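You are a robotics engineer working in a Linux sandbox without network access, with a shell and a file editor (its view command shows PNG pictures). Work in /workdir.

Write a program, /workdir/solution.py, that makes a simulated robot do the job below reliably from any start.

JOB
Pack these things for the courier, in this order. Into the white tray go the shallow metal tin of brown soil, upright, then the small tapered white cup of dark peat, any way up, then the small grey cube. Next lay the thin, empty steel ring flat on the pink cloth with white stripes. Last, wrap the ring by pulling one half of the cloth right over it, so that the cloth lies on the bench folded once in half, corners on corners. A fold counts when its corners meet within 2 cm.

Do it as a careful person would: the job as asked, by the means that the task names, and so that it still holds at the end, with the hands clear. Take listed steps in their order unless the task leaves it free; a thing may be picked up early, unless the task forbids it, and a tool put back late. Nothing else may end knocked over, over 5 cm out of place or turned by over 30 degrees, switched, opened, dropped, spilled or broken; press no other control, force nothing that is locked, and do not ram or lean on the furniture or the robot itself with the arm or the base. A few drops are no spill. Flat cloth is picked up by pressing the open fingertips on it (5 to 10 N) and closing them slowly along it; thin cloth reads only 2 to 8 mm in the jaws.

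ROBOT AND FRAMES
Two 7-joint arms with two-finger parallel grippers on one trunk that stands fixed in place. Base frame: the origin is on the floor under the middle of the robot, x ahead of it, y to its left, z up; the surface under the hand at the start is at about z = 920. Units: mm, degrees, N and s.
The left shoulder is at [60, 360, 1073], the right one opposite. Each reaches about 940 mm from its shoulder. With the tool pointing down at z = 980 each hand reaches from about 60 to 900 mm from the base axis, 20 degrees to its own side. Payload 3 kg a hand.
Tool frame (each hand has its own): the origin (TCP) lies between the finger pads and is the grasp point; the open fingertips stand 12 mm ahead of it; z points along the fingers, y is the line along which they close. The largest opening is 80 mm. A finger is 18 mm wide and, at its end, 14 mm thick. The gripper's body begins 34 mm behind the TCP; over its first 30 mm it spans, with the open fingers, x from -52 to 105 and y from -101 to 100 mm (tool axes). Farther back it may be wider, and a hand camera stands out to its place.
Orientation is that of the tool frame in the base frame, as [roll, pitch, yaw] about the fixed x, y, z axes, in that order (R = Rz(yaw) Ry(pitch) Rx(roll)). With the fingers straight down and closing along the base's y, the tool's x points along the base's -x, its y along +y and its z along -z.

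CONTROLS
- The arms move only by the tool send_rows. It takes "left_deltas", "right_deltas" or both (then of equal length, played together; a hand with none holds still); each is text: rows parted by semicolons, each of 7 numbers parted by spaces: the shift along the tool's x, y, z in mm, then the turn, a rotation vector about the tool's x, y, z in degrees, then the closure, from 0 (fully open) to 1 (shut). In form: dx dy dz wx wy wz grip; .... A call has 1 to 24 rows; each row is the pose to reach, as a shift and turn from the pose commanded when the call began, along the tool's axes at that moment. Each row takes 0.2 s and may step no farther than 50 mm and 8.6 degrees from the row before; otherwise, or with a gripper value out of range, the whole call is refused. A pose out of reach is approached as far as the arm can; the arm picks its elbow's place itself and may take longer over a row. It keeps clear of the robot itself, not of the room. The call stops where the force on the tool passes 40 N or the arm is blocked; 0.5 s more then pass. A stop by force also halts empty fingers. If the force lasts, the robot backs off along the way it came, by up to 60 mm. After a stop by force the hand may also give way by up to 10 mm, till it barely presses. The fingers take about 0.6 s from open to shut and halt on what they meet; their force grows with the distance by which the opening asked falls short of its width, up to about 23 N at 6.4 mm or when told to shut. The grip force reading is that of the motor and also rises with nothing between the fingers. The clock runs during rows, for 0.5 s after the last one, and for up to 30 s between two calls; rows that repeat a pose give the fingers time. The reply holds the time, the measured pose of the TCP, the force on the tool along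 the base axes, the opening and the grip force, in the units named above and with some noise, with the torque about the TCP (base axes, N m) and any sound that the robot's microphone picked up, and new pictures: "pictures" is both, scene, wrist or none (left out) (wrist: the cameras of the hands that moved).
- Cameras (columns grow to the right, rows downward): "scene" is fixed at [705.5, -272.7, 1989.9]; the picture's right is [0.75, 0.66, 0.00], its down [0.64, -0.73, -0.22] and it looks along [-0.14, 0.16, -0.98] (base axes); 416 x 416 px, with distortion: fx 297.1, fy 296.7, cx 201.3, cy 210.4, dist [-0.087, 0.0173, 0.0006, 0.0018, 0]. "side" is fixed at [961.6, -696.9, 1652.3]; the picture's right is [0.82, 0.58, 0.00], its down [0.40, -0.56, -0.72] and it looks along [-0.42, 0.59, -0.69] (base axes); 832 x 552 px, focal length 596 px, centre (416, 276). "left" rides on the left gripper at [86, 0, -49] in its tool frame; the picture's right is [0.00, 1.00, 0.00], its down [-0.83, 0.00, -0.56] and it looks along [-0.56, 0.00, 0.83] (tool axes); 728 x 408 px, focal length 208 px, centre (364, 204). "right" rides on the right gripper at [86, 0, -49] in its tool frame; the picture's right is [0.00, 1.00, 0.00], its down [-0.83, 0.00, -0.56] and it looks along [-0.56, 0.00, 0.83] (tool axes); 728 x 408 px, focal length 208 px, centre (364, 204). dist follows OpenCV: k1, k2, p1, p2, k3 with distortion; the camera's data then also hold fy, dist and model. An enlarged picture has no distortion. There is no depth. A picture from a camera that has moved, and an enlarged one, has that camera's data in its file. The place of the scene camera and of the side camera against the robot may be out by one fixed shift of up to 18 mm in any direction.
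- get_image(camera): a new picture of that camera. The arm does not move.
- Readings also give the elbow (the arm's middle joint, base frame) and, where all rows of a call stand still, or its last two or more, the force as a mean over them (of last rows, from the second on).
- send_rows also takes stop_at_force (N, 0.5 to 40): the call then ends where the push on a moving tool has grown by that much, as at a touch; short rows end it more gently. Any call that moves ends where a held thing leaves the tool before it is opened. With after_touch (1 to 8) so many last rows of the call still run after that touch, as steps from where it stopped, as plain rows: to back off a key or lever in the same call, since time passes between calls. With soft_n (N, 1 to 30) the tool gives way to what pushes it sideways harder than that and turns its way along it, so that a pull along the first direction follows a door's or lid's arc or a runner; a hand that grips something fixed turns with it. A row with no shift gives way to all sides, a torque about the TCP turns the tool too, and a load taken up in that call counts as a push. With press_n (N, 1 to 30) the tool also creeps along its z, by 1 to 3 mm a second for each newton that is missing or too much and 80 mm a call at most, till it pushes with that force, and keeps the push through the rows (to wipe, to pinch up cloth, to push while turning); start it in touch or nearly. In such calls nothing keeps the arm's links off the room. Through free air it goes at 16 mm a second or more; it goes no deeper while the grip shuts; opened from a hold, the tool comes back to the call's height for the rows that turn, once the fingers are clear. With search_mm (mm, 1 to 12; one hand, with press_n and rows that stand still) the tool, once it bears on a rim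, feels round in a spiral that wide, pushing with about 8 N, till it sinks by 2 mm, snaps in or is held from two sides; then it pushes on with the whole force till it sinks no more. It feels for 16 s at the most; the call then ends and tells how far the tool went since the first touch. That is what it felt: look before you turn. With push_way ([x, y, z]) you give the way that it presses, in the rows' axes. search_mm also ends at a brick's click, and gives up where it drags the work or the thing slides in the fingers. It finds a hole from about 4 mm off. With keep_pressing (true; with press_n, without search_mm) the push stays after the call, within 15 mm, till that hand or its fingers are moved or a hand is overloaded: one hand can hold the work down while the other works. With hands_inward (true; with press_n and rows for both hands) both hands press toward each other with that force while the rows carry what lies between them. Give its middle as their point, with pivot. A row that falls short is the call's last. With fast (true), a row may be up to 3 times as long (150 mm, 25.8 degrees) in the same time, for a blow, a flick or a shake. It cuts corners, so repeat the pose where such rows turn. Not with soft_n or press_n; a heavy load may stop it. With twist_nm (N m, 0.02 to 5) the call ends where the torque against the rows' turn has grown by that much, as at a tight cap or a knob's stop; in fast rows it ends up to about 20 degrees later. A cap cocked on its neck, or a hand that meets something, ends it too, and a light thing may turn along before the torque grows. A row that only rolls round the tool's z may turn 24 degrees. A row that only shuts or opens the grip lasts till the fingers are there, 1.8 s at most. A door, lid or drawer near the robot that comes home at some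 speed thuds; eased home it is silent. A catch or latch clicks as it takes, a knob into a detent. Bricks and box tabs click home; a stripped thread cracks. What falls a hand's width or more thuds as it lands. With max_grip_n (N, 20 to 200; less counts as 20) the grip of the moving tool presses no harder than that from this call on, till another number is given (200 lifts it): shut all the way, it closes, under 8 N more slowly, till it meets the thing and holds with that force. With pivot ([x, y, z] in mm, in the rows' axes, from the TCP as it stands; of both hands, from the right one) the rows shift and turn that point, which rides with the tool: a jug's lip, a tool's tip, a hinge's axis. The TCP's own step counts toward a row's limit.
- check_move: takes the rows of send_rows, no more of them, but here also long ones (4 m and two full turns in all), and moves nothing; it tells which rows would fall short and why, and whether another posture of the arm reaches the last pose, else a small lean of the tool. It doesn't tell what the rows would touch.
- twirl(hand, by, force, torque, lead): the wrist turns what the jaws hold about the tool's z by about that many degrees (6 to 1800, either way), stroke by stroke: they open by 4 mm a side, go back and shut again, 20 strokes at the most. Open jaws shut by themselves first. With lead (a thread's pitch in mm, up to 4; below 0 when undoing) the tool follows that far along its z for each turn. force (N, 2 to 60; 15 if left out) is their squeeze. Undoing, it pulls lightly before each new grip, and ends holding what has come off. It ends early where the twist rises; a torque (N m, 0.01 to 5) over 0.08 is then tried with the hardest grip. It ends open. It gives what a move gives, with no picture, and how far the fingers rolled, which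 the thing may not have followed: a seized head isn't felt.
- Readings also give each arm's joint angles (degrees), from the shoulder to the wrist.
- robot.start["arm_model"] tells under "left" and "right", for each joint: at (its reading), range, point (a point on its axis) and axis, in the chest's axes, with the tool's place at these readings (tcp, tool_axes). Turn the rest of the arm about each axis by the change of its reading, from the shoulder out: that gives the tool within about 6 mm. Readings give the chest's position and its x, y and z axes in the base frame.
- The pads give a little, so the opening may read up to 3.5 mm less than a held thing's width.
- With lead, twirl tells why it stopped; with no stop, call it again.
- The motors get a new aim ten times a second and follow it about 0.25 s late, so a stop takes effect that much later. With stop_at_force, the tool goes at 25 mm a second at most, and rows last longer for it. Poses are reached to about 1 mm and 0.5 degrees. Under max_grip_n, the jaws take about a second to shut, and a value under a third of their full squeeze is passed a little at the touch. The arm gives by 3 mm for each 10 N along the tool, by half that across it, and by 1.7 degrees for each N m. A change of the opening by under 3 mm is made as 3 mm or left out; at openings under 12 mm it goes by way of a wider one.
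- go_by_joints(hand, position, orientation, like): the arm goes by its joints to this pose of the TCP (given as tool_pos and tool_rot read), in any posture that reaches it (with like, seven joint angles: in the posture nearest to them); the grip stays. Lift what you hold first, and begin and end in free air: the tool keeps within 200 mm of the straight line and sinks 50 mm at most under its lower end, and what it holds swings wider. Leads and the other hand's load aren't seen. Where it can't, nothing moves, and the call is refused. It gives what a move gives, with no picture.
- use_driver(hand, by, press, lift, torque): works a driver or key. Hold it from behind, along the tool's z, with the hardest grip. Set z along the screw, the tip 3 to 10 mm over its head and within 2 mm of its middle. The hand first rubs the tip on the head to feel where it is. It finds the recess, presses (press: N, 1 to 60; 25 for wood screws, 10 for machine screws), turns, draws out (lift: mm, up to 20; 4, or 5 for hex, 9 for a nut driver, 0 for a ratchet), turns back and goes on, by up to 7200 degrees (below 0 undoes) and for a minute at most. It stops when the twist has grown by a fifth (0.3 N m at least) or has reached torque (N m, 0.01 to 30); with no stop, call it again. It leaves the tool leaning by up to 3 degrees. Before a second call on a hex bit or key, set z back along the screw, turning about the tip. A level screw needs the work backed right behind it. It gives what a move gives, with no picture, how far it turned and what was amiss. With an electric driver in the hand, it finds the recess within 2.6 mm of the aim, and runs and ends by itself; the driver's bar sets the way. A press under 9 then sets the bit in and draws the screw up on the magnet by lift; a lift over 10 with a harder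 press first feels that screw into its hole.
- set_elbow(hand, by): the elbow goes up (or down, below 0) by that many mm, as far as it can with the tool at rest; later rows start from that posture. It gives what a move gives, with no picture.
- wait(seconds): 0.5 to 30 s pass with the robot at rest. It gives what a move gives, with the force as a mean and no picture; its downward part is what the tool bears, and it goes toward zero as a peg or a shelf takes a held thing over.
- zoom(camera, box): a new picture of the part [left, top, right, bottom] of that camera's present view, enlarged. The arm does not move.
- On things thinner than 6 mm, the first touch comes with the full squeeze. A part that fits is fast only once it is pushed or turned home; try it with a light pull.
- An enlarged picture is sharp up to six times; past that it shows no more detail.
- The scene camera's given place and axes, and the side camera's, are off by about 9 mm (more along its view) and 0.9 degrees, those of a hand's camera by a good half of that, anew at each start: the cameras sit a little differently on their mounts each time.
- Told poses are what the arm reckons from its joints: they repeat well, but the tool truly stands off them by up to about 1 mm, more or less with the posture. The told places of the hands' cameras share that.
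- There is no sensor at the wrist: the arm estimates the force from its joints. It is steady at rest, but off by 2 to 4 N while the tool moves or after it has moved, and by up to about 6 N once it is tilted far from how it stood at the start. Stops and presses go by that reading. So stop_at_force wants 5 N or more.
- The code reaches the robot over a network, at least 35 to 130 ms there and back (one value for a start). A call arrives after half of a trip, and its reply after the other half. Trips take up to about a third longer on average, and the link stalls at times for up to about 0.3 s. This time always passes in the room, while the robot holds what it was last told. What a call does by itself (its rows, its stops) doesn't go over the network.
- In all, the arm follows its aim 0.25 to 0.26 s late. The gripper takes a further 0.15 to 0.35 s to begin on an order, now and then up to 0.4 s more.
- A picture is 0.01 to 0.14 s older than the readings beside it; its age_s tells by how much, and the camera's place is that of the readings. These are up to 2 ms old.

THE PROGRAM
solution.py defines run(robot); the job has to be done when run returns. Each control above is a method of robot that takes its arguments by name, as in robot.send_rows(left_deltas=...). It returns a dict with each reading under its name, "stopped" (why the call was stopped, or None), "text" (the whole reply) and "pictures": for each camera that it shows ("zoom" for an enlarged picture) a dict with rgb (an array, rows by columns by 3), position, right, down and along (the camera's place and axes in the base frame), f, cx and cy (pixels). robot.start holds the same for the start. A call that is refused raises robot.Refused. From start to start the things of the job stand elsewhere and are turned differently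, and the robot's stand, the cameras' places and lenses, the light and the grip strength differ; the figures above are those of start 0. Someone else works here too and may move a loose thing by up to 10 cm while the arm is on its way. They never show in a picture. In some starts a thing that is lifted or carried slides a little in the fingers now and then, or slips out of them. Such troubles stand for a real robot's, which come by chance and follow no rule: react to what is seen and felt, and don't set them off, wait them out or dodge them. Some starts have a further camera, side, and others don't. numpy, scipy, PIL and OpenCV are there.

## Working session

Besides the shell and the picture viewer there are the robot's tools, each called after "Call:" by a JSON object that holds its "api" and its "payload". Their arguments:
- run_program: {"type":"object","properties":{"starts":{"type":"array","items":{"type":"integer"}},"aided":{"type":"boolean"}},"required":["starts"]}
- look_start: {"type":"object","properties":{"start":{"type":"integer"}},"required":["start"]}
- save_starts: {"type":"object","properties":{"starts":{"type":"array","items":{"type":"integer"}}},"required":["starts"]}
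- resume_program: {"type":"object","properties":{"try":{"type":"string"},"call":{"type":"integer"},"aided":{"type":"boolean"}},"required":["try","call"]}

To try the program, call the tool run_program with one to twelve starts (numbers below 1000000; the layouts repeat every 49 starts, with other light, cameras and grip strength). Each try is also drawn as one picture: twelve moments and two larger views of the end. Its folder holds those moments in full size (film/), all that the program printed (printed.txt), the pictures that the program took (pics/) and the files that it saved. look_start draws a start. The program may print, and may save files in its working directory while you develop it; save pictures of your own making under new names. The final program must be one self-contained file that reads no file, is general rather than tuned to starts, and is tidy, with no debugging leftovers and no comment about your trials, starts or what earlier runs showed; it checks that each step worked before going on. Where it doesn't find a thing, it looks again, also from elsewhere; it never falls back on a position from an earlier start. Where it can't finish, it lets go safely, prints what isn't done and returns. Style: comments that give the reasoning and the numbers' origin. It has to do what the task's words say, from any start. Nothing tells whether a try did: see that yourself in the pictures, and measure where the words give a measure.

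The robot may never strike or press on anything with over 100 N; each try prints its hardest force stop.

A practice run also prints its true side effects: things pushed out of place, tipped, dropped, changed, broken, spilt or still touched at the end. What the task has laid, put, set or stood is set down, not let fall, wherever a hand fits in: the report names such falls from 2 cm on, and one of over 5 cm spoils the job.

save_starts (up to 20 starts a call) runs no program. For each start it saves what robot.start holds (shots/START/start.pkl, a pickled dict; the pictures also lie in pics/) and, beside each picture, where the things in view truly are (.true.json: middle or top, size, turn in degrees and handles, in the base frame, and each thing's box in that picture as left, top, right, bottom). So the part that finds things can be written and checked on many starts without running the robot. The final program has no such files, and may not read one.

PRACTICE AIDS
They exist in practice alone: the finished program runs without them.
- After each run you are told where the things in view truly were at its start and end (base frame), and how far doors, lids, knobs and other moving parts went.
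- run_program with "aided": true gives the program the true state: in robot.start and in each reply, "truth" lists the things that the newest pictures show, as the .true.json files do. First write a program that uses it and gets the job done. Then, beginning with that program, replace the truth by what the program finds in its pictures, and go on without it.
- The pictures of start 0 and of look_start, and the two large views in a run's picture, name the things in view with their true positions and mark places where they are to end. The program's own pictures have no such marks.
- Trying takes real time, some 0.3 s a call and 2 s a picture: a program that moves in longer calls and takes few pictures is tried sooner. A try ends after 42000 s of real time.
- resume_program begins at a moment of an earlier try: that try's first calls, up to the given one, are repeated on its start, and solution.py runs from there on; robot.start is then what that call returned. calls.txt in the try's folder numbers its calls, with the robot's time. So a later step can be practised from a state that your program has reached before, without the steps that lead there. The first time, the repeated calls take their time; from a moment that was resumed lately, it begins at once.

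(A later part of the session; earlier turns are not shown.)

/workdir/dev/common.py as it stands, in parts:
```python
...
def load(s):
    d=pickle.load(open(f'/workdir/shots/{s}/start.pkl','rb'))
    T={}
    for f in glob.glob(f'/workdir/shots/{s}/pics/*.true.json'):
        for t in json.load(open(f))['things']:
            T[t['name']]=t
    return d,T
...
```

```bash
cd /workdir; cat dev/c_arm.py; cat runs/056_start913/log.txt | cut -c1-260 | tail -50
```

```text
# ---------------------------------------------------------------- the arms

def wrist(hand, poses):
    """Where the forearm ends. From the arm's model: 207 mm behind the TCP, 88 mm off its axis."""
    along = axes(poses)[..., 2]
    flange = poses[..., :3] - 207 * along
    back = SHOULDER[hand] - flange
    back -= (back * along).sum(-1, keepdims=True) * along
    return flange + 88 * back / norm(back)[..., None]


def forearm(hand, poses):
    """Points under the forearm, which is 110 mm thick and bows sideways. At worst it lies level."""
    joint = wrist(hand, poses)
    frame = spin(bearing(SHOULDER[hand] - joint))
    level = joint[:, None, :2] + grid(range(0, 161, 40), range(-80, 81, 40)) @ np.swapaxes(frame, -1, -2)
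    return np.dstack([level, np.broadcast_to(joint[:, 2:] - 60, level.shape[:2])])


def twist(hand, poses):
    """About what the last joint reads; it runs from -209 to 119."""
    return SIDE[hand] * (poses[..., 3] - bearing(poses[..., :2] - SHOULDER[hand][:2]))


def unwound(hand, poses, near=-45):
    """The poses with their yaw counted so that the last joint reads as near as can be to this."""
    poses = np.array(poses, float)
    poses[..., 3] -= SIDE[hand] * 360 * np.round((twist(hand, poses) - near) / 360)
    return poses


def strain(hand, poses):
    """A cost that is 0 for easy poses, about 10 at the arm's limits and steep beyond them."""
    span = norm(wrist(hand, poses) - SHOULDER[hand])  # 719 when stretched, 170 when folded up
    excess = np.stack([(span - 680) / 32, (260 - span) / 80, (abs(twist(hand, poses) + 45) - 125) / 27])
    return 10 * (np.maximum(excess, 0) ** 3).sum(0) + 100 * (excess > 1.1).any(0)


def drawn_in(hand, pose):
    """The pose, drawn toward the shoulder till the arm has 70 mm of reach to spare."""
    pose = unwound(hand, pose)
    while norm(wrist(hand, pose) - SHOULDER[hand]) > 650:
        pose[:2] -= 10 * unit(pose[:2] - SHOULDER[hand][:2])
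    return pose


def steps(path, pace):
    """Poses along the path's straight legs, no farther apart than pace (mm, degrees, mm of opening)."""
    poses = []
    for a, b in zip(path, path[1:]):
        count = max(norm(b[:3] - a[:3]) / pace[0], norm(b[3:5] - a[3:5]) / pace[1], abs(b[5] - a[5]) / pace[2])
        if count > 0.05:
            poses.extend(np.linspace(a, b, int(np.ceil(count)) + 1)[1:])
    return np.array(poses or path[-1:])


# Steps for a row of 0.2 s. The robot allows 50 mm and 8.6 degrees.
BRISK, STEADY, GENTLE = (45, 8, 80), (28, 6, 80), (10, 3, 80)


def paced(path, pace):
    """Poses along a path, one to a row. The arm lags by a row, so it rests a row at each bend."""
    return np.vstack([[*steps([a, b], pace), b] for a, b in zip(path, path[1:]) if abs(a - b).max() > 2] or path[-1:])


class Rig:
    """The robot, moved by poses in the base frame."""

    def __init__(self, robot):
        self.robot = robot
        self.pose = {hand: np.r_[np.zeros(5), 80.0] for hand in HANDS}
        self.frame = {}
        self.load = {hand: None for hand in HANDS}  # points of what a hand holds, in its frame
        self.knocks = 0  # how often a move has ended on something that wasn't seen
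        self.note(robot.start)
        pictures = robot.start["pictures"]
        # The job sheet tells how far off the cameras' given places and axes may be.
        self.cameras = {hand: Camera(pictures[hand]["rgb"], 4, 0.5) for hand in HANDS}
        self.cameras["scene"] = Camera(pictures["scene"]["rgb"], 20, 1)
        self.scene = pictures["scene"]

    def note(self, reply):
        self.reading = reply
        for hand in HANDS:
            frame = Rotation.from_euler("xyz", reply[hand + "_tool_rot"], degrees=True).as_matrix()
            yaw, tilt = bearing(frame[:2, 1]) - 90, bearing(np.array([-frame[2, 2], frame[2, 0]]))
            pose = np.r_[reply[hand + "_tool_pos"], yaw, tilt, self.pose[hand][5]]
            self.pose[hand] = unwound(hand, pose, reply[hand + "_joint angles"][6])
            self.frame[hand] = frame

    def width(self, hand):
        return self.reading[hand + "_grip_width"]

    def rows(self, hand, poses):
        """The poses as rows for the robot, which count from the tool as it stands."""
        frame = self.frame[hand]
        turns = Rotation.from_matrix(frame.T @ axes(poses)).as_rotvec(degrees=True)
        for before, turn in zip(turns, turns[1:]):
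            if norm(turn - before) > 270:  # past half a turn, go on the same way round
                turn -= 360 * unit(turn)
        table = np.c_[(poses[:, :3] - self.pose[hand][:3]) @ frame, turns, 1 - poses[:, 5].clip(0, 80) / 80]
        return "; ".join(" ".join(f"{value:.3f}" for value in row) for row in table)

    def can_follow(self, *stages):
        """Ask the robot whether it can make these moves, each a path for one hand or both, in turn."""
        poses = {hand: [pose] for hand, pose in self.pose.items()}
        for paths in stages:
            for hand, path in paths.items():
                poses[hand].extend(paced([poses[hand][-1], *path], BRISK))
            count = max(map(len, poses.values()))
            for rows in poses.values():
                rows.extend(rows[-1:] * (count - len(rows)))
        # The check takes 24 rows, of any length: the bends, and the rest spread evenly.
        moving = np.diff(list(poses.values()), axis=1).any(2)
        bends = 1 + np.flatnonzero((moving[:, :-1] & ~moving[:, 1:]).any(0))[:20]
        some = np.union1d(bends, np.linspace(count - 1, 1, 24 - len(bends)).round()).astype(int)
        reply = self.robot.check_move(**{hand + "_deltas": self.rows(hand, np.array(rows)[some])
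                                         for hand, rows in poses.items()})
        return "fall short" not in reply["text"]

    def play(self, poses, **options):
        """Send each hand its poses, one to a row. Returns why they were cut short, or None."""
        count = max(map(len, poses.values()))
        calls = int(np.ceil(count / 24))
        for numbers in np.array_split(np.arange(count), calls):
            part = {hand: rows[np.minimum(numbers, len(rows) - 1)] for hand, rows in poses.items()}
            reply = self.robot.send_rows(**{hand + "_deltas": self.rows(hand, rows) for hand, rows in part.items()},
                                         **options)
            for hand, rows in part.items():
                self.pose[hand][5] = rows[-1, 5]
            self.note(reply)
            if "left the tool" in (reply["stopped"] or ""):  # the jaws are still on their way to shut
                self.note(self.robot.wait(seconds=0.5))
            if reply["stopped"] or "out of reach" in reply["text"]:
                return reply["stopped"] or "out of reach"
        return None

    def move(self, paths, pace=BRISK):
        """Take each hand along its path."""
        if why := self.play({hand: paced([self.pose[hand], *path], pace) for hand, path in paths.items()}):
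            self.knocks += "force" in why or "blocked" in why
            if self.knocks > 2:
                raise Halt("the arms keep meeting something that isn't seen")
            raise Trouble(f"a move was cut short ({why})")

    def tried(self, paths):
        """The same where it may fail. Returns whether the hands got there."""
        with suppress(Trouble):
            self.move(paths)
            return True
        return False

    def lower(self, hand, pose):
        """Go over the pose and slowly down to it, or to a touch. Returns by how much it fell short."""
        start = self.pose[hand]
        # 7 N is just over what the force reading is off by while the arm moves.
        self.play({hand: steps([start, at_height(pose, start[2] - 5), pose], (5, 3, 80))}, stop_at_force=7)
        return self.pose[hand][2] - pose[2]

    def jaws(self, hand, opening, **options):
        """Open or shut the jaws; such a row lasts till they are there. Returns their width."""
        self.play({hand: opened(self.pose[hand], opening)[None]}, **options)
        return self.width(hand)

    def parts(self):
        """The convex parts of both arms, for leaving them out of pictures."""
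        parts = []
        ball = grid(*[(-55, 55)] * 3)  # the links are about 110 mm thick
        for hand, pose in self.pose.items():
            held = [] if self.load[hand] is None else [self.load[hand]]
            parts += [carried(part, pose) for part in fingers(self.width(hand)) + BODY + held]
            # The last joint tells which way the wrist lies. The forearm bows round it on the inner side.
            flange, last = pose[:3] - 207 * axes(pose)[:, 2], self.reading[hand + "_joint angles"][6]
            back, outward = heading(np.array([last, last + 90])) * (1, SIDE[hand]) @ axes(pose).T[:2]
            elbow, joint = np.array(self.reading[hand + "_elbow"]), flange + 88 * back
            bow = joint - 75 * outward
            for link in ([SHOULDER[hand], elbow], [elbow, joint, bow, (elbow + 2 * bow) / 3], [joint, flange]):
                parts.append(np.vstack([point + ball for point in link]))
        return parts

    def view(self, hand, picture=None):
        picture = picture or self.robot.get_image(camera=hand)["pictures"][hand]
        return View(self.cameras[hand], picture, self.parts())

    def scene_view(self, middle, half):
        """The scene camera's view of a square of the bench; enlarged, it has no distortion."""
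        scene = self.scene
        corners = np.c_[middle + grid((-half, half), (-half, half)), np.full(4, BENCH)] - scene["position"]
        q = corners @ np.array([scene["right"], scene["down"], scene["along"]]).T
        pixels = (scene["f"] * q[:, :2] / q[:, 2:] + [scene["cx"], scene["cy"]]).clip(0, scene["rgb"].shape[1::-1])
        box = [int(value) for value in (*pixels.min(0), *pixels.max(0))]
        return View(self.cameras["scene"], self.robot.zoom(camera="scene", box=box)["pictures"]["zoom"], self.parts())


      TRUTH specimen ring [ 517. -117.  977.] yaw -136.0 tilt 0
  cloth shift [ 559.5 -117.5] 0.94 [-1.1  0.3] [4 1]
    #75 t115.7 rows 11 r [ 517.6 -116.1  938.3] F[-1. -1.  4.] w63.5 g19 
      TRUTH specimen ring [ 517. -117.  931.] yaw -135.0 tilt 0
short 0.83
    #76 t117.1 rows 1 r [ 517.7 -116.1  937.3] F[-1.  0.  2.] w74.5 g0 
    #77 t118.7 rows 5 r [ 517.5 -117.   995.6] F[ 2.  0. -1.] w74.5 g0 
  update ring [ 517.5 -116.6] 0.00 0.67 [0. 0.]
Done: the ring onto the cloth.
    #80 check every row is in reach
    #81 t123.7 rows 17 l [ 697.1   -1.  1012.4] F[ 1.  0. -1.] w28.0 g0 r [ 692.6 -242.2 1009.2] F[ 1. -0.  0.] w28.6 g0 
  update ring [ 517.5 -117.3] 0.00 0.51 [ 0.  -0.7]
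  cloth shift [ 559.5 -117.5] 0.94 [-1.   0.4] [4 1]
insets {'left': np.float64(16.92422310292041), 'right': np.float64(18.98828344745313)}
fold {'left': (array([696.1,  -0.9, 934. , -91.2,   0. ,  28. ]), array([445.9,   4.4, 947. , -91.2,   0. ,  28. ])), 'right': (array([ 691.3, -241.7,  934. ,   88.8,    0. ,   28. ]), array([ 440.5, -236.4,  947. ,   88.8,    0. ,   28. ]))}
    #85 t125.9 rows 4 l [696.2  -0.4 936.9] F[1. 1. 1.] w28.0 g0 r [ 691.7 -241.1  937.8] F[-2.  0. -1.] w28.6 g0 
    #86 t127.6 rows 5 l [696.9  -0.9 933.8] F[-0.  0.  6.] w28.0 g0 r [ 692.5 -240.8  934.4] F[-2.  0.  6.] w28.6 g0 
    #87 t135.1 rows 9 l [696.4  -1.4 933.8] F[ 3. -0.  6.] w2.0 g31 r [ 692.2 -241.   934.5] F[-2.  0.  6.] w4.0 g4 
      TRUTH specimen ring [ 525. -116.  931.] yaw -136.0 tilt 0
      TRUTH dish cloth [ 420.   41.  921.  412. -262.  921.  699. -268.  929.  706.   27.  921.]
widths [2.0, 4.0]
    #88 t138.3 rows 9 l [ 571.3    2.1 1041.9] F[ 1. -0. -0.] w1.9 g31 r [ 566.3 -238.5 1041.7] F[-1.  0. -1.] w2.0 g31 
      TRUTH dish cloth [ 418.   40.  921.  411. -263.  921.  571. -267. 1035.  581.   29. 1022.]
widths [1.9, 2.0]
  cloth shift [409.7  37. ] 0.97 [12.7  2.2] [4 2]
  cloth shift [ 404.9 -263.5] 0.96 [9.5 2.5] [3 1]
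    #92 t141.4 rows 9 l [457.9   6.9 948.5] F[ 1.  1. -0.] w1.9 g31 r [ 450.1 -233.6  947.6] F[ 0. -2.  1.] w2.0 g31 
      TRUTH dish cloth [ 418.   40.  921.  411. -263.  921.  454. -262.  940.  468.   34.  929.]
widths [1.9, 2.0]
    #93 t144.6 rows 5 l [458.    7.1 946.9] F[2. 2. 0.] w39.8 g0 r [ 449.3 -233.8  946.5] F[ 0. -2.  1.] w40.0 g0 
      TRUTH dish cloth [ 418.   40.  921.  412. -263.  921.  431. -253.  949.  443.   33.  938.]
    #94 t146.7 rows 7 l [411.    8.1 939.9] F[3. 1. 0.] w39.8 g0 r [ 403.1 -232.6  939.6] F[1. 0. 0.] w40.0 g0 
      TRUTH dish cloth [ 418.   40.  921.  412. -263.  921.  411. -252.  928.  432.   34.  924.]
    #95 t148.2 rows 4 l [411.4   7.8 934.9] F[-0.  2.  6.] w39.8 g0 r [ 403.8 -232.6  935.2] F[-0. -1.  6.] w39.8 g0 
    #96 t149.6 rows 4 l [411.4  15.2 934.7] F[ 2. -2.  2.] w40.0 g0 r [ 403.7 -240.1  935.1] F[1. 4. 5.] w40.1 g0 
      TRUTH dish cloth [ 419.   41.  921.  413. -265.  921.  410. -259.  928.  433.   40.  924.]
    #97 t151.3 rows 5 l [411.   16.2 997.5] F[ 1.  0. -2.] w39.8 g0 r [ 403.6 -240.9  998.3] F[-0.  1. -1.] w40.0 g0 
      TRUTH dish cloth [ 419.   41.  921.  411. -261.  921.  411. -257.  929.  435.   39.  924.]
    #98 t152.7 rows 4 l [ 493.     8.3 1080. ] F[ 1.  0. -0.] w39.8 g0 r [ 485.  -232.1 1079.9] F[-1.  0. -1.] w40.0 g0 
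  over -12.27 outline [0.1 1.8]
  over -0.53 outline [-2.9  1.2]
Done: the fold over the ring.
    #102 check every row is in reach
    #103 t157.1 rows 14 l [ 622.   207.2 1150.7] F[ 2.  1. -2.] w79.9 g0 r [ 330.3 -480.7 1219.4] F[-1. -1. -1.] w80.0 g0 
  update tray [623.2 208.1] 93.85 0.64 [ 0.8 -0.8]
  update tin [592.5 195.8] 0.00 0.64 [-0.2  2.1]
  update cube [633.1 259.4] 7.78 0.65 [-0.4  1.6]
  update cup [667.9 187.8] 0.00 0.69 [-0.5  2.1]
Done: the last look at the tray.
wall 1080.29 cpu 31.20
```

```bash
cd /workdir; cat dev/wrap.py; cat dev/rep.py; grep -h -A1 "rows 5 l .*w2[78]\.. g0 r" runs/0{41,42,43,45,54,56}_*/log.txt | grep "rows 9" | cut -c1-200 | head -70
```

```text
"""Dev wrapper: runs the concatenated parts, logs to log.txt and records the replies."""
import contextlib, pickle, time, traceback, numpy as np, gzip
def source():
    return ''.join(open('/workdir/dev/'+f).read() for f in('a_base.py','b_see.py','c_arm.py','d_plan.py','e_job.py'))
def fmt(x):
    if isinstance(x,(float,np.floating)): return '%.2f'%x
    return str(x)
def log(*a): print(*map(fmt,a),flush=True)
class Rec:
    def __init__(s,robot,replay=None):
        s.old=pickle.load(open(replay[0],'rb'))[:replay[1]+1] if replay else []
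        s.robot=robot; s.start=s.old[0][2] if replay else robot.start; s.Refused=robot.Refused; s.calls=[('start',{},dict(s.start))]; s.truth={}; s.t(s.start)
    def t(s,r):
        for t in r.get('truth',[]):
            if 'centre' not in t: continue
            o=s.truth.get(t['name']); c=np.array(t.get('own_corners',t['centre'])).ravel()
            if o is None or abs(o-c).max()>2.5:
                if o is not None or t['name'] in('wet soil tin','peat crucible','test mortar cube','specimen ring','sample tray','dish cloth'):
                    log('      TRUTH',t['name'],c,*(['yaw %s tilt %s'%(t.get('yaw'),t.get('tilt'))] if 'yaw' in t else []))
                s.truth[t['name']]=c
    def __getattr__(s,name):
        def call(**k):
            if len(s.calls)<len(s.old):
                assert s.old[len(s.calls)][0]==name,(len(s.calls),name,s.old[len(s.calls)][0]); r=s.old[len(s.calls)][2]
            else:
                if len(s.calls)==len(s.old): log('=== LIVE')
                r=getattr(s.robot,name)(**k)
            s.calls.append((name,k,dict(r))); n=len(s.calls)-1
            if name=='send_rows':
                extra=[l for l in r['text'].split('\n') if not l.startswith(('left_','right_','chest','clock')) and 'allow a turn' not in l]
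                H=[h for h in('left','right') if h+'_deltas' in k]
                log('    #%d t%.1f'%(n,r['clock']),'rows',k[H[0]+'_deltas'].count(';')+1,*['%s %s F%s w%.1f g%.0f'%(h[0],np.array(r[h+'_tool_pos']),np.array(r[h+'_force']).round(0),r[h+'_grip_width'],r[h+'_grasp_force']) for h in H],(r['stopped'] or '')[:70],*[e for e in extra if e!=r['stopped']])
            elif name=='check_move': log('    #%d check'%n,r['text'])
            s.t(r)
            return r
        return call
def go(robot,entry='run',replay=None):
    np.set_printoptions(precision=1,suppress=True,linewidth=220)
    with open('log.txt','w') as f, contextlib.redirect_stdout(f):
        src=open('/workdir/dev/frozen.txt').read(); G={'log':log,'__name__':'__main__','VARIANT':int(__import__('os').getcwd().split('start')[-1].split('/')[0])%2 if 'start' in __import__('os').getcwd() else 0}; log('VARIANT',G['VARIANT']); exec(compile(src,'sol','exec'),G); open('sol.txt','w').write(src)
        rec=Rec(robot,replay); t=time.time(); end='ok'
        try: (G[entry] if isinstance(entry,str) else lambda r:entry(r,G))(rec)
        except Exception as e: traceback.print_exc(file=f); end=repr(e)
        log('wall',time.time()-t,'cpu',time.process_time())
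        pickle.dump(rec.calls,open('calls.pkl','wb'))
    print(end,*[l for l in open('log.txt') if l.startswith(('Trying','Not done','Done'))])
if __name__=='__main__': compile(source(),'x','exec'); open('/workdir/dev/frozen.txt','w').write(source()); print('frozen')
"""Short report on a batch: python rep.py 018"""
import sys,glob,pickle,shutil,numpy as np,os
np.set_printoptions(precision=0,suppress=True,linewidth=200)
for d in sorted(glob.glob('/workdir/runs/%s_*'%sys.argv[1])):
    s=int(d.split('start')[1]); L=open(d+'/log.txt').read().split('\n')
    print('==',s,'(layout %d)'%(s%49),'done',sum(l.startswith('Done') for l in L),'calls',max([0]+[int(l.split()[0][1:]) for l in L if l.startswith('    #')]),[l for l in L if l.startswith('wall')])
    for l in L:
        if l.startswith(('Trying','Not done','Traceback','insets','  over','widths','short','cloth found')) or 'Error' in l or ('stopped' in l and 'force on the tool changed' not in l and 'left the tool' not in l) or 'out of reach' in l:
            if l.startswith('short') and float(l.split()[1])<3: continue
            if l.startswith('widths') and min(eval(l[7:]))>1.4: continue
            print('   ',l.replace('np.float64','')[:170])
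    print('    checks failed',sum('check' in l and 'fall short' in l for l in L))
    if os.path.exists(d+'/calls.pkl'):
        shutil.copy(d+'/calls.pkl','/workdir/data/runs/%s_%d.pkl'%(sys.argv[1],s))
        C=pickle.load(open(d+'/calls.pkl','rb')); K=[t['own_corners'] for c in C for t in c[2].get('truth',[]) if 'own_corners' in t]
        if K:
            K=np.array(K[-1]); P=min([[(0,1),(2,3)],[(0,2),(1,3)],[(0,3),(1,2)]],key=lambda p:sum(np.linalg.norm(K[a]-K[b]) for a,b in p))
            print('    TRUE MISS',[(K[a]-K[b],round(np.linalg.norm(K[a]-K[b]),1)) for a,b in P].__repr__().replace('array','').replace('np.float64',''))
    #86 t122.4 rows 9 l [693.8  47.2 933.2] F[-1. -1.  8.] w2.0 g31 r [ 691.3 -193.3  934. ] F[-1.  1.  7.] w2.0 g29 
    #86 t130.1 rows 9 l [376.    3.6 932.9] F[ 1. -1.  6.] w1.8 g41 r [ 373.  -234.7  933.9] F[ 1. -1.  6.] w1.8 g41 
    #86 t136.2 rows 9 l [693.8  47.2 933.7] F[0. 0. 8.] w2.2 g23 r [ 690.2 -192.   933.4] F[1. 1. 7.] w4.2 g4 
    #87 t124.8 rows 9 l [326.5   5.2 933.7] F[ 2.  1. 11.] w2.2 g23 r [ 323.  -233.6  933.6] F[-0.  0.  8.] w2.0 g30 
    #91 t134.7 rows 9 l [ 630.3 -137.6  934.4] F[ 0. -0.  1.] w3.2 g1 r [ 458.8 -305.7  933.7] F[0. 1. 1.] w3.0 g0 stopped in row 7 (right hand): the held thing left the tool; the comma
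    #91 t136.7 rows 9 l [376.3   6.4 933.7] F[ 1. -0.  8.] w2.2 g23 r [ 374.3 -234.3  934.4] F[-2. -0.  7.] w2.2 g23 
    #91 t126.9 rows 9 l [693.2  48.2 934. ] F[-0. -2.  6.] w1.7 g45 r [ 691.6 -192.4  933.9] F[-2. -1.  8.] w2.0 g26 
    #86 t136.5 rows 9 l [693.7 -51.1 933.7] F[-1. -1.  6.] w2.3 g10 r [ 690.4 -291.2  933.9] F[-1. -1.  7.] w1.9 g34 
    #108 t156.7 rows 9 l [693.7  -2.  933.5] F[-1. -1.  8.] w2.2 g13 r [ 690.2 -240.9  933.2] F[0. 1. 7.] w2.2 g29 
    #96 t151.1 rows 9 l [ 693.5 -103.2  934.3] F[1. 0. 6.] w2.0 g32 r [ 690.3 -342.3  933.8] F[ 1. -2.  7.] w2.0 g31 
    #86 t123.0 rows 9 l [694.8  -1.8 934.2] F[ 0. -0.  8.] w2.1 g20 r [ 690.9 -242.2  933.9] F[2. 1. 7.] w2.1 g20 
    #86 t129.1 rows 9 l [692.8  -3.5 933.8] F[ 1. -4.  6.] w2.2 g24 r [ 689.4 -243.6  934.6] F[ 2. -0.  7.] w2.2 g24 
    #104 t146.3 rows 9 l [745.5 -54.3 934.3] F[-1.  1.  6.] w1.9 g30 r [ 742.  -291.6  933.9] F[-0. -0.  8.] w2.5 g30 
    #107 t156.7 rows 9 l [375.6   4.2 933.6] F[ 2. -1.  7.] w5.2 g3 r [ 373.  -234.8  933.7] F[3. 1. 7.] w2.3 g17 
    #86 t119.0 rows 9 l [744.8  -2.3 933.8] F[0. 0. 8.] w2.2 g23 r [ 740.1 -240.7  933.3] F[1. 1. 8.] w2.2 g13 
    #103 t163.6 rows 9 l [ 692.8 -102.4  934.2] F[ 2. -1.  6.] w2.1 g25 r [ 690.3 -340.4  934.2] F[-1. -0.  7.] w4.6 g3 
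    #87 t139.1 rows 9 l [427.2   4.9 933.6] F[1. 0. 6.] w1.9 g36 r [ 422.4 -233.5  933.6] F[ 3. -0.  6.] w1.9 g36 
    #86 t125.4 rows 9 l [ 693.  -102.8  933.8] F[-2.  0.  7.] w2.0 g34 r [ 690.  -342.7  933.6] F[1. 2. 7.] w2.0 g33 
    #87 t138.8 rows 9 l [694.6  45.8 933.7] F[-1. -2.  8.] w3.5 g6 r [ 691.6 -192.8  933.8] F[-0. -2.  7.] w4.3 g6 
    #86 t122.6 rows 9 l [693.2  -3.6 933.4] F[1. 3. 7.] w1.8 g44 r [ 689.4 -242.   933.2] F[-0. -0.  7.] w1.8 g44 
    #104 t149.2 rows 9 l [695.4  -3.3 933.9] F[-2. -2.  7.] w2.2 g14 r [ 691.  -243.4  933.3] F[ 1. -0.  6.] w2.1 g20 
    #86 t126.4 rows 9 l [692.6  -2.9 933.7] F[-1. -0.  8.] w2.0 g41 r [ 691.1 -243.1  933.8] F[-3.  1.  8.] w1.8 g41 
    #105 t150.8 rows 9 l [374.7   5.  933. ] F[1. 1. 5.] w2.2 g18 r [ 372.3 -235.   933.4] F[-1.  2.  9.] w3.2 g4 
    #86 t128.1 rows 9 l [701.5 -68.5 934.5] F[-3.  1.  8.] w0.0 g18 r [ 530.6 -234.2  933.5] F[ 1. -2.  8.] w2.0 g24 
    #100 t150.2 rows 9 l [693.4 -66.5 934.6] F[-2.  1.  9.] w2.4 g15 r [ 536.3 -238.6  933.5] F[ 1. -2.  7.] w2.4 g13 
    #86 t129.1 rows 9 l [693.7  47.1 933.9] F[-0.  2.  7.] w2.2 g25 r [ 690.3 -192.   933.3] F[-2.  0.  8.] w2.2 g25 
    #120 t170.8 rows 9 l [695.2  -0.8 933.8] F[ 0. -1.  6.] w2.2 g18 r [ 689.9 -241.   933.3] F[-2. -0.  7.] w5.0 g6 
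    #89 t138.5 rows 9 l [535.7  54.9 933.5] F[-1. -0.  7.] w1.9 g41 r [ 701.4 -120.5  933.6] F[ 1. -2.  7.] w2.2 g27 
    #86 t137.8 rows 9 l [743.4 -53.4 934.5] F[ 0. -1.  7.] w2.0 g16 r [ 742.1 -291.9  934. ] F[-2.  1.  7.] w2.4 g24 
    #86 t132.3 rows 9 l [534.6  54.9 933.7] F[ 2. -1.  7.] w2.0 g37 r [ 700.3 -118.8  933.9] F[-2. -1.  7.] w2.0 g37 
    #87 t143.2 rows 9 l [375.6   4.8 933.1] F[-2.  1.  7.] w4.5 g4 r [ 371.9 -234.   933.4] F[ 1. -1.  8.] w2.2 g26 
    #122 t172.3 rows 9 l [692.2  48.5 933.9] F[-3.  1.  7.] w2.0 g26 r [ 689.8 -190.1  933.8] F[-3.  1.  8.] w2.3 g20 
    #92 t134.6 rows 9 l [534.8 -15.9 934.1] F[-0.  2.  2.] w12.2 g0 r [ 700.1 -190.1  934. ] F[-1. -1.  3.] w4.0 g0 stopped in row 7 (right hand): the held thing left the tool; the comma
    #87 t128.9 rows 9 l [533.2  55.4 933.8] F[ 1. -2.  6.] w2.3 g21 r [ 700.7 -119.1  933.8] F[ 0. -0.  8.] w2.2 g21 
    #86 t130.6 rows 9 l [462.9  53.3 934.1] F[ 1. -2.  7.] w2.0 g28 r [ 628.4 -119.2  933.8] F[-3. -1.  7.] w3.5 g5 
    #102 t152.2 rows 9 l [ 629.6 -139.1  933.7] F[-2. -2.  7.] w1.9 g32 r [ 459.7 -306.3  934. ] F[4. 3. 8.] w1.9 g31 
    #86 t121.3 rows 9 l [698.7 -68.8 933.3] F[-1.  1.  7.] w2.0 g28 r [ 528.  -235.9  932.9] F[-0.  3.  7.] w2.0 g26 
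    #35 t53.4 rows 9 l [533.6  55.4 933.7] F[-1.  1.  6.] w2.0 g33 r [ 700.4 -119.1  933.3] F[-0.  2.  6.] w2.2 g13 
    #54 t81.0 rows 9 l [539.9  59.4 933.6] F[0. 1. 7.] w2.0 g33 r [ 702.6 -109.3  933.2] F[-1. -0.  8.] w2.0 g28 
    #35 t45.3 rows 9 l [374.4 -45.  934. ] F[ 0. -2.  7.] w2.0 g42 r [ 372.9 -283.9  933.6] F[0. 0. 7.] w2.0 g42 
    #54 t84.8 rows 9 l [370.1 -47.5 934. ] F[ 0. -1.  7.] w2.3 g18 r [ 365.5 -282.3  933.8] F[1. 0. 6.] w1.8 g42 
    #35 t46.8 rows 9 l [693.6  47.8 933.8] F[-0. -1.  2.] w3.2 g0 r [ 692.4 -191.8  934.1] F[-2. -0.  0.] w4.5 g0 stopped in row 7 (right hand): the held thing left the tool; the comma
    #56 t74.5 rows 9 l [699.9  48.2 933.5] F[ 0. -1.  7.] w1.9 g27 r [ 698.7 -190.5  933.9] F[1. 0. 8.] w1.9 g27 
    #35 t48.6 rows 9 l [695.9  -1.1 933.5] F[1. 1. 8.] w2.0 g22 r [ 690.  -241.3  933.6] F[-0.  1.  6.] w2.3 g22 
    #54 t80.8 rows 9 l [701.7  -2.3 933.6] F[ 0. -2.  7.] w5.2 g3 r [ 697.6 -240.4  934. ] F[-1.  0.  8.] w2.0 g22 
    #35 t54.4 rows 9 l [535.9  56.5 935.5] F[-1. -1.  7.] w3.8 g4 r [ 702.  -120.4  933.3] F[-0. -1.  7.] w2.3 g28 
    #54 t81.0 rows 9 l [542.5  56.5 934. ] F[ 1. -1.  7.] w2.3 g28 r [ 705.8 -112.9  933.6] F[-1. -0.  8.] w2.3 g28 
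    #35 t46.3 rows 9 l [ 630.  -138.5  933.8] F[-1.  1.  8.] w2.0 g31 r [ 459.1 -304.   933.8] F[ 2. -1.  9.] w2.1 g31 
    #54 t74.6 rows 9 l [ 634.3 -146.3  933.7] F[-1.  3.  9.] w2.0 g31 r [ 463.6 -305.5  933.5] F[ 0. -1.  7.] w2.1 g31 
    #73 t99.9 rows 9 l [ 638.1 -151.2  933.7] F[ 0. -1.  7.] w2.1 g24 r [ 467.2 -309.8  933.5] F[0. 0. 7.] w2.2 g29 
    #35 t61.3 rows 9 l [ 630.8 -139.3  933.8] F[-2.  1.  7.] w2.0 g39 r [ 459.5 -304.3  933.9] F[-1. -1.  7.] w2.0 g18 
    #54 t91.2 rows 9 l [ 634.2 -144.8  933.6] F[-1.  0.  7.] w2.0 g38 r [ 464.8 -307.2  933.9] F[-2.  1.  7.] w2.0 g38 
    #35 t47.4 rows 9 l [645.5  -2.  933.4] F[-0. -1.  7.] w2.2 g28 r [ 638.5 -240.   933.8] F[1. 0. 5.] w2.2 g28 
    #54 t72.2 rows 9 l [651.3  -3.7 933.6] F[ 2. -2.  7.] w2.2 g28 r [ 644.  -240.3  933.7] F[1. 0. 6.] w2.0 g28 
    #35 t53.0 rows 9 l [ 693.2 -102.9  934.4] F[-0. -1.  6.] w1.9 g45 r [ 691.1 -343.2  933.9] F[ 1. -1.  7.] w1.9 g45 
    #54 t87.5 rows 9 l [ 699.8 -105.8  934.8] F[-1.  0.  7.] w1.9 g45 r [ 698.9 -342.1  933.9] F[ 1. -1.  9.] w2.6 g7 
    #35 t51.5 rows 9 l [701.4 -68.3 933.7] F[1. 1. 7.] w1.9 g38 r [ 530.6 -234.7  933.9] F[1. 1. 6.] w2.2 g25 
    #54 t85.7 rows 9 l [704.6 -74.9 933.7] F[1. 1. 8.] w1.9 g38 r [ 535.6 -237.7  934. ] F[ 1. -0.  6.] w1.9 g38 
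    #87 t135.1 rows 9 l [696.4  -1.4 933.8] F[ 3. -0.  6.] w2.0 g31 r [ 692.2 -241.   934.5] F[-2.  0.  6.] w4.0 g4 
    #87 t126.9 rows 9 l [693.7  -1.  934.1] F[ 1. -1.  8.] w2.2 g24 r [ 690.5 -240.7  933.9] F[ 0. -1.  8.] w2.0 g24 
    #89 t134.7 rows 9 l [533.6  55.5 933.7] F[-2. -3.  6.] w2.0 g44 r [ 699.2 -119.4  933.1] F[-1. -0.  8.] w4.3 g5 grep: runs/045_*/log.txt: No such file or directory
```

```bash
cd /workdir; grep -n "update\|found\|^put\|short\|search\|Trying\|Done" runs/056_start920/log.txt | cut -c1-160 | head -90; cat runs/055_start920/printed.txt; sed -n 1,200p runs/055_start920/calls.txt | cut -c1-150 | sed -n 30,110p
```

```text
13:  found tray [777.3  40.3] 44.77 0.62
14:  found tin [526.8 151.6] 0.00 0.68
15:  found cube [668. 278.] 3.89 0.69
16:  found ring [ 618.5 -340.3] 0.00 0.74
17:  found cup [684.4 165.4] 0.00 0.68
18:Done: finding the things.
23:  update tray [777.9  40.4] 44.77 0.61 [0.6 0.1]
24:  update tin [527.  152.9] 0.00 0.83 [0.2 1.3]
25:  update cube [667.6 278.4] 3.89 0.69 [-0.4  0.4]
26:  update cup [683.1 167. ] 0.00 0.71 [-1.3  1.6]
32:put [745.7  55.8 943.  -35.    0.   70. ]
36:  update tray [779.3  40.6] 44.77 0.61 [1.4 0.2]
37:  update cup [740.5 162.4] 0.00 0.25 [57.4 -4.6]
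40:short 1.00
43:  update tray [779.5  40.1] 44.77 0.62 [ 0.2 -0.5]
44:  update tin [746.5  56.2] 0.00 0.71 [0.6 0.9]
45:  update cup [749.5 167.2] 0.00 0.22 [66.4  0.2]
46:Done: the tin into the tray.
51:  update tray [778.2  40.1] 44.77 0.69 [-1.2  0. ]
52:  update tin [745.2  55.6] 0.00 0.70 [-0.  -0.6]
53:  update cube [669.2 278.1] 3.89 0.69 [ 1.5 -0.2]
54:  update cup [685.2 165. ] 0.00 0.74 [ 2.1 -2. ]
60:put [ 783.3   -0.9  955.  -205.    10.    56. ]
66:  update tray [780.7  41. ] 44.77 0.46 [2.4 0.8]
68:  update tin [872.  -15.6] 0.00 0.00 [126.8 -71.2]
71:short 1.00
77:  update tray [780.2  40.9] 44.77 0.53 [2.  0.8]
78:  update tin [766.2  72.3] 0.00 0.50 [19.  15.9]
79:  update cup [784.9  -1. ] 0.00 0.82 [-0.4 -1. ]
80:Done: the cup into the tray.
86:  update tray [777.6  40.9] 44.77 0.53 [-2.6  0. ]
87:  update tin [794.   89.6] 0.00 0.64 [30.5 17.3]
88:  update cube [668.2 278.5] 3.89 0.69 [-0.9  0.3]
94:put [733.4  39.2 959.  -11.1 -15.   60. ]
98:  update tray [779.2  40.1] 44.77 0.70 [ 1.7 -0.8]
99:  update tin [794.   89.1] 0.00 0.49 [-1.6  0.3]
100:  update cup [784.8  -2. ] 0.00 0.54 [ 0.8 -0.1]
103:short 0.50
106:  update tray [779.3  40.4] 45.31 0.63 [0.1 0.3]
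107:  update tin [795.7  90.3] 0.00 0.59 [2.1 0.8]
108:  update cube [733.2  40.3] 79.08 0.46 [-0.3  1.3]
110:  update cup [785.9  -2.4] 0.00 0.64 [ 0.6 -0.8]
111:Done: the cube into the tray.
118:  update ring [ 620.4 -339.6] 0.00 0.86 [1.9 0.7]
124:put [ 491.6 -152.4  937.     0.     0.    74. ]
131:short 0.60
134:  update ring [ 492.3 -153.1] 0.00 0.81 [ 0.7 -0.7]
135:Done: the ring onto the cloth.
138:  update ring [ 491.6 -156.6] 0.00 0.40 [-0.6 -3.5]
170:Done: the fold over the ring.
173:  update tray [778.1  40.4] 44.77 0.66 [-1.2  0. ]
174:  update tin [795.2  90. ] 0.00 0.57 [ 0.2 -0.2]
175:  update cube [733.   39.5] 79.08 0.59 [ 0.7 -0. ]
176:  update cup [785.1  -2.5] 0.00 0.73 [ 0.8 -0. ]
177:Done: the last look at the tray.
Done: finding the things.
Done: the tin into the tray.
Done: the cup into the tray.
Trying again: the place for the cube is not clear.
Trying again: the place for the cube is not clear.
Done: the cube into the tray.
Done: the ring onto the cloth.
Done: the fold over the ring.
Done: the last look at the tray.
30 43.6 s get_image
31 43.7 s zoom
32 48.0 s send_rows
33 49.8 s send_rows
34 51.6 s send_rows
35 52.4 s check_move
36 56.3 s send_rows
37 60.3 s send_rows
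38 60.4 s get_image
39 60.5 s zoom
40 64.2 s send_rows
41 65.5 s send_rows
42 67.3 s send_rows
43 67.4 s get_image
44 67.5 s zoom
45 71.3 s check_move
46 74.9 s send_rows
47 78.5 s send_rows
48 78.9 s check_move
49 78.9 s get_image
50 79.0 s zoom
51 80.4 s get_image
52 83.7 s send_rows
53 85.3 s send_rows
54 87.1 s send_rows
55 87.7 s check_move
56 91.1 s send_rows
57 94.4 s send_rows
58 94.5 s get_image
59 94.6 s zoom
60 97.8 s send_rows
61 99.0 s send_rows
62 99.4 s check_move
63 102.0 s send_rows
64 102.1 s get_image
65 102.2 s zoom
66 105.2 s send_rows
67 106.4 s send_rows
68 107.0 s check_move
69 109.6 s send_rows
70 109.7 s get_image
71 109.8 s zoom
72 112.9 s send_rows
73 114.1 s send_rows
74 114.7 s check_move
75 117.2 s send_rows
76 117.3 s get_image
77 117.4 s zoom
78 120.6 s send_rows
79 121.7 s send_rows
80 122.5 s check_move
81 125.9 s send_rows
82 125.9 s get_image
83 126.0 s zoom
84 129.2 s send_rows
85 130.3 s send_rows
86 131.0 s check_move
87 133.6 s send_rows
88 133.6 s get_image
89 133.7 s zoom
90 136.8 s send_rows
91 137.9 s send_rows
92 138.7 s send_rows
93 139.1 s check_move
94 142.4 s send_rows
95 145.8 s send_rows
96 148.4 s send_rows
97 149.7 s send_rows
98 151.4 s send_rows
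99 151.5 s check_move
100 153.3 s send_rows
101 153.4 s get_image
102 153.5 s zoom
103 157.8 s check_move
104 159.6 s send_rows
105 159.9 s check_move
106 160.0 s get_image
107 160.1 s zoom
108 161.3 s get_image
109 163.8 s check_move
110 165.2 s send_rows
```

```bash
cd /workdir; sed -n 18,112p runs/056_start920/log.txt | cut -c1-190
```

```text
Done: finding the things.
approach tin left [526.8 151.6 939.  -20.    0.   76. ] [745.1  55.7 943.  -35.    0.   70. ]
    #10 check every row is in reach
    #11 t16.5 rows 11 l [524.6 150.7 992.3] F[1. 0. 0.] w76.0 g0 r [ 330.5 -480.6 1219.1] F[ 0. -1. -1.] w79.9 g0 
    #12 check every row is in reach
  update tray [777.9  40.4] 44.77 0.61 [0.6 0.1]
  update tin [527.  152.9] 0.00 0.83 [0.2 1.3]
  update cube [667.6 278.4] 3.89 0.69 [-0.4  0.4]
  update cup [683.1 167. ] 0.00 0.71 [-1.3  1.6]
    #15 t21.2 rows 12 l [526.7 152.7 938.9] F[-0. -1. -0.] w76.0 g0 
    #16 t22.9 rows 1 l [526.8 152.7 939. ] F[ 0. -1. -0.] w59.8 g45 
width 59.80
    #17 t24.6 rows 6 l [527.3 152.6 983.7] F[-1. -1. -2.] w59.8 g43 
      TRUTH wet soil tin [527. 153. 979.] yaw -54.0 tilt 1
put [745.7  55.8 943.  -35.    0.   70. ]
    #18 check every row is in reach
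    #19 t28.4 rows 13 l [746.   56.9 984.1] F[-2. -0. -1.] w59.8 g44 
      TRUTH wet soil tin [746.  57. 979.] yaw -69.0 tilt 0
  update tray [779.3  40.6] 44.77 0.61 [1.4 0.2]
  update cup [740.5 162.4] 0.00 0.25 [57.4 -4.6]
    #22 t32.4 rows 10 l [746.1  55.9 943. ] F[-1. -1.  2.] w59.8 g44 
      TRUTH wet soil tin [746.  56. 938.] yaw -69.0 tilt 0
short 1.00
    #23 t33.6 rows 1 l [745.7  55.9 941.1] F[-1.  0.  1.] w69.8 g0 
    #24 t35.4 rows 6 l [ 745.9   56.2 1003.3] F[-0. -2.  0.] w69.8 g0 
  update tray [779.5  40.1] 44.77 0.62 [ 0.2 -0.5]
  update tin [746.5  56.2] 0.00 0.71 [0.6 0.9]
  update cup [749.5 167.2] 0.00 0.22 [66.4  0.2]
Done: the tin into the tray.
approach cup left [683.1 167.  951.  -40.   10.   62. ] [ 784.5   -0.9  955.  -205.    10.    56. ]
    #27 check every row is in reach
    #28 t40.8 rows 6 l [ 683.2  166.7 1005.2] F[-1. -1.  0.] w61.7 g0 
    #29 check every row is in reach
  update tray [778.2  40.1] 44.77 0.69 [-1.2  0. ]
  update tin [745.2  55.6] 0.00 0.70 [-0.  -0.6]
  update cube [669.2 278.1] 3.89 0.69 [ 1.5 -0.2]
  update cup [685.2 165. ] 0.00 0.74 [ 2.1 -2. ]
    #32 t46.2 rows 12 l [685.1 164.8 950.8] F[-1. -1.  1.] w61.7 g0 
    #33 t47.9 rows 1 l [685.  164.8 950.7] F[-0. -1.  1.] w43.7 g44 
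width 43.70
    #34 t49.6 rows 6 l [684.8 165.  996.2] F[-1. -1. -1.] w43.7 g44 
      TRUTH peat crucible [683. 166. 986.] yaw 95.0 tilt 0
put [ 783.3   -0.9  955.  -205.    10.    56. ]
    #35 check every row is in reach
    #36 t54.0 rows 15 l [635.1 -44.1 995.5] F[ 1. -0.  0.] w43.7 g44 
      TRUTH peat crucible [636. -42. 985.] yaw 13.0 tilt 0
    #37 t57.6 rows 15 l [783.2  -1.  994.6] F[ 1. -0. -1.] w43.7 g43 
      TRUTH peat crucible [785.  -2. 984.] yaw -69.0 tilt 0
  update tray [780.7  41. ] 44.77 0.46 [2.4 0.8]
    still there
  update tin [872.  -15.6] 0.00 0.00 [126.8 -71.2]
    #40 t62.2 rows 10 l [783.8  -1.2 955. ] F[ 0. -0. -1.] w43.7 g43 
      TRUTH peat crucible [786.  -2. 944.] yaw -69.0 tilt 0
short 1.00
    #41 t63.5 rows 1 l [783.9  -1.2 955.1] F[ 0.  0. -1.] w55.6 g0 
    #42 t65.1 rows 5 l [ 783.8   -1.8 1014.3] F[-0. -1.  2.] w55.6 g0 
      TRUTH wet soil tin [757.  64. 938.] yaw -69.0 tilt 0
      TRUTH wet soil tin [780.  79. 938.] yaw -69.0 tilt 0
      TRUTH wet soil tin [795.  89. 938.] yaw -69.0 tilt 0
  update tray [780.2  40.9] 44.77 0.53 [2.  0.8]
  update tin [766.2  72.3] 0.00 0.50 [19.  15.9]
  update cup [784.9  -1. ] 0.00 0.82 [-0.4 -1. ]
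Done: the cup into the tray.
approach cube left [669.2 278.1 955.    3.9 -15.   66. ] [830.2  48.4 959.    3.9 -15.   60. ]
    #45 check every row is in reach
    #46 t73.6 rows 15 l [ 714.1   35.5 1015.5] F[-1. -2. -1.] w64.6 g0 
    #47 t77.2 rows 15 l [ 668.3  277.8 1014.2] F[ 1.  0. -1.] w64.6 g0 
    #48 check every row is in reach
  update tray [777.6  40.9] 44.77 0.53 [-2.6  0. ]
  update tin [794.   89.6] 0.00 0.64 [30.5 17.3]
  update cube [668.2 278.5] 3.89 0.69 [-0.9  0.3]
    #52 t82.7 rows 13 l [668.3 278.9 953.4] F[-0.  0. -0.] w64.6 g0 
    #53 t84.4 rows 1 l [668.6 278.8 954.1] F[-0.  0.  0.] w50.0 g44 
width 50.00
    #54 t86.2 rows 6 l [ 668.4  278.  1000.3] F[-1.  0. -4.] w50.0 g44 
      TRUTH test mortar cube [668. 278. 991.] yaw 4.0 tilt 0
put [733.4  39.2 959.  -11.1 -15.   60. ]
    #55 check every row is in reach
    #56 t89.8 rows 12 l [733.9  39.4 999.8] F[-0. -1. -3.] w50.0 g44 
      TRUTH test mortar cube [734.  40. 991.] yaw -11.0 tilt 0
  update tray [779.2  40.1] 44.77 0.70 [ 1.7 -0.8]
  update tin [794.   89.1] 0.00 0.49 [-1.6  0.3]
  update cup [784.8  -2. ] 0.00 0.54 [ 0.8 -0.1]
    #59 t93.8 rows 10 l [733.4  39.  958.5] F[ 1. -0. -4.] w50.0 g44 
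      TRUTH test mortar cube [733.  39. 949.] yaw -11.0 tilt 0
short 0.50
    #60 t94.9 rows 1 l [733.5  39.1 958.7] F[ 1. -0. -1.] w59.9 g0 
    #61 t96.7 rows 6 l [ 733.2   39.1 1024.2] F[ 1. -2.  0.] w59.9 g0 
  update tray [779.3  40.4] 45.31 0.63 [0.1 0.3]
  update tin [795.7  90.3] 0.00 0.59 [2.1 0.8]
  update cube [733.2  40.3] 79.08 0.46 [-0.3  1.3]
    still there
  update cup [785.9  -2.4] 0.00 0.64 [ 0.6 -0.8]
Done: the cube into the tray.
fold option 1.54 [-0.7 -0.7]
```

```bash
cd /workdir; ls runs/056_start913 runs/056_start913/pics | head -60; python - <<'E'
import pickle
C=pickle.load(open('/workdir/runs/056_start913/calls.pkl','rb'))
for n in (86,87):
    print(n,C[n][0],{k:v for k,v in C[n][1].items() if 'deltas' not in k}); print(C[n][2]['text'][:1500])
E
```

```text
runs/056_start913:
calls.pkl
calls.txt
film
film.png
log.txt
pics
printed.txt
sol.txt
solution.py

runs/056_start913/pics:
000_left.json
000_left.png
000_right.json
000_right.png
000_scene.json
000_scene.png
000_side.json
000_side.png
001_zoom.json
001_zoom.png
003_left.json
003_left.png
004_right.json
004_right.png
005_zoom.json
005_zoom.png
008_left.json
008_left.png
009_right.json
009_right.png
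010_zoom.json
010_zoom.png
015_left.json
015_left.png
016_zoom.json
016_zoom.png
024_left.json
024_left.png
025_zoom.json
025_zoom.png
030_left.json
030_left.png
031_zoom.json
031_zoom.png
036_left.json
036_left.png
037_zoom.json
037_zoom.png
045_left.json
045_left.png
046_zoom.json
046_zoom.png
051_left.json
051_left.png
052_zoom.json
052_zoom.png
057_left.json
057_left.png
86 send_rows {'press_n': 7}
clock: 127.6
left_tool_pos: [696.9, -0.9, 933.8]
left_tool_rot: [-180.0, 0.4, 88.5]
left_force: [-0.4, 0.1, 5.7]
left_mean force: [0.19, -0.26, 4.2]
left_torque: [0.12, 0.08, 0.28]
left_grip_width: 28.0
left_grasp_force: 0.0
left_joint angles: [14.8, 42.7, 20.0, 78.3, -15.0, 61.4, -54.4]
left_elbow: [314.8, 263.0, 1253.0]
right_tool_pos: [692.5, -240.8, 934.4]
right_tool_rot: [-179.6, -0.1, -91.2]
right_force: [-2.3, 0.4, 6.3]
right_mean force: [-2.79, 0.27, 5.79]
right_torque: [-0.02, -0.21, 0.02]
right_grip_width: 28.6
right_grasp_force: 0.2
right_joint angles: [16.0, 25.0, -5.8, 105.2, 3.0, 49.7, -80.1]
right_elbow: [262.0, -311.1, 1325.0]
left joints allow a turn about the tool's z of: [170.0, -190.0]
right joints allow a turn about the tool's z of: [230.0, -140.0]
chest position: [-0.2, 0.1, 1072.9]
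chest axes: [[1.0, 0.0, 0.0003], [0.0, 1.0, -0.0001], [-0.0003, 0.0001, 1.0]]
87 send_rows {'press_n': 7}
clock: 135.1
left_tool_pos: [696.4, -1.4, 933.8]
left_tool_rot: [-179.9, 0.4, 88.8]
left_force: [3.0, -0.3, 5.5]
left_mean force: [1.5, 0.3, 7.06]
left_torque: [-0.16, 0.3, -0.06]
left_grip_width: 2.0
left_grasp_force: 31.3
left_joint angles: [14.8, 42.6, 20.0, 78.5, -14.8, 61.4, -54.1]
left_elbow: [314.8, 263.0, 1253.0]
right_tool_pos: [692.2, -241.0, 934.5]
right_tool_rot: [179.9, 0.2, -91.2]
right_force: [-2.1, 0.2, 5.9]
right_mean force: [-2.1, -0.08, 6.99]
right_torque: [0.03, -0.08, -0.04]
right_grip_width: 4.0
right_grasp_force: 4.0
right_joint angles: [15.7, 25.1, -5.6, 104.9, 3.4, 50.3, -80.3]
right_elbow: [263.0, -311.0, 1324.0]
left joints allow a turn about the tool's z of: [170.0, -190.0]
right joints allow a turn about the tool's z of: [230.0, -140.0]
chest position: [-0.2, 0.1, 1072.9]
chest axes: [[1.0, 0.0, 0.0003], [0.0, 1.0, -0.0001], [-0.0003, 0.0001, 1.0]]
```

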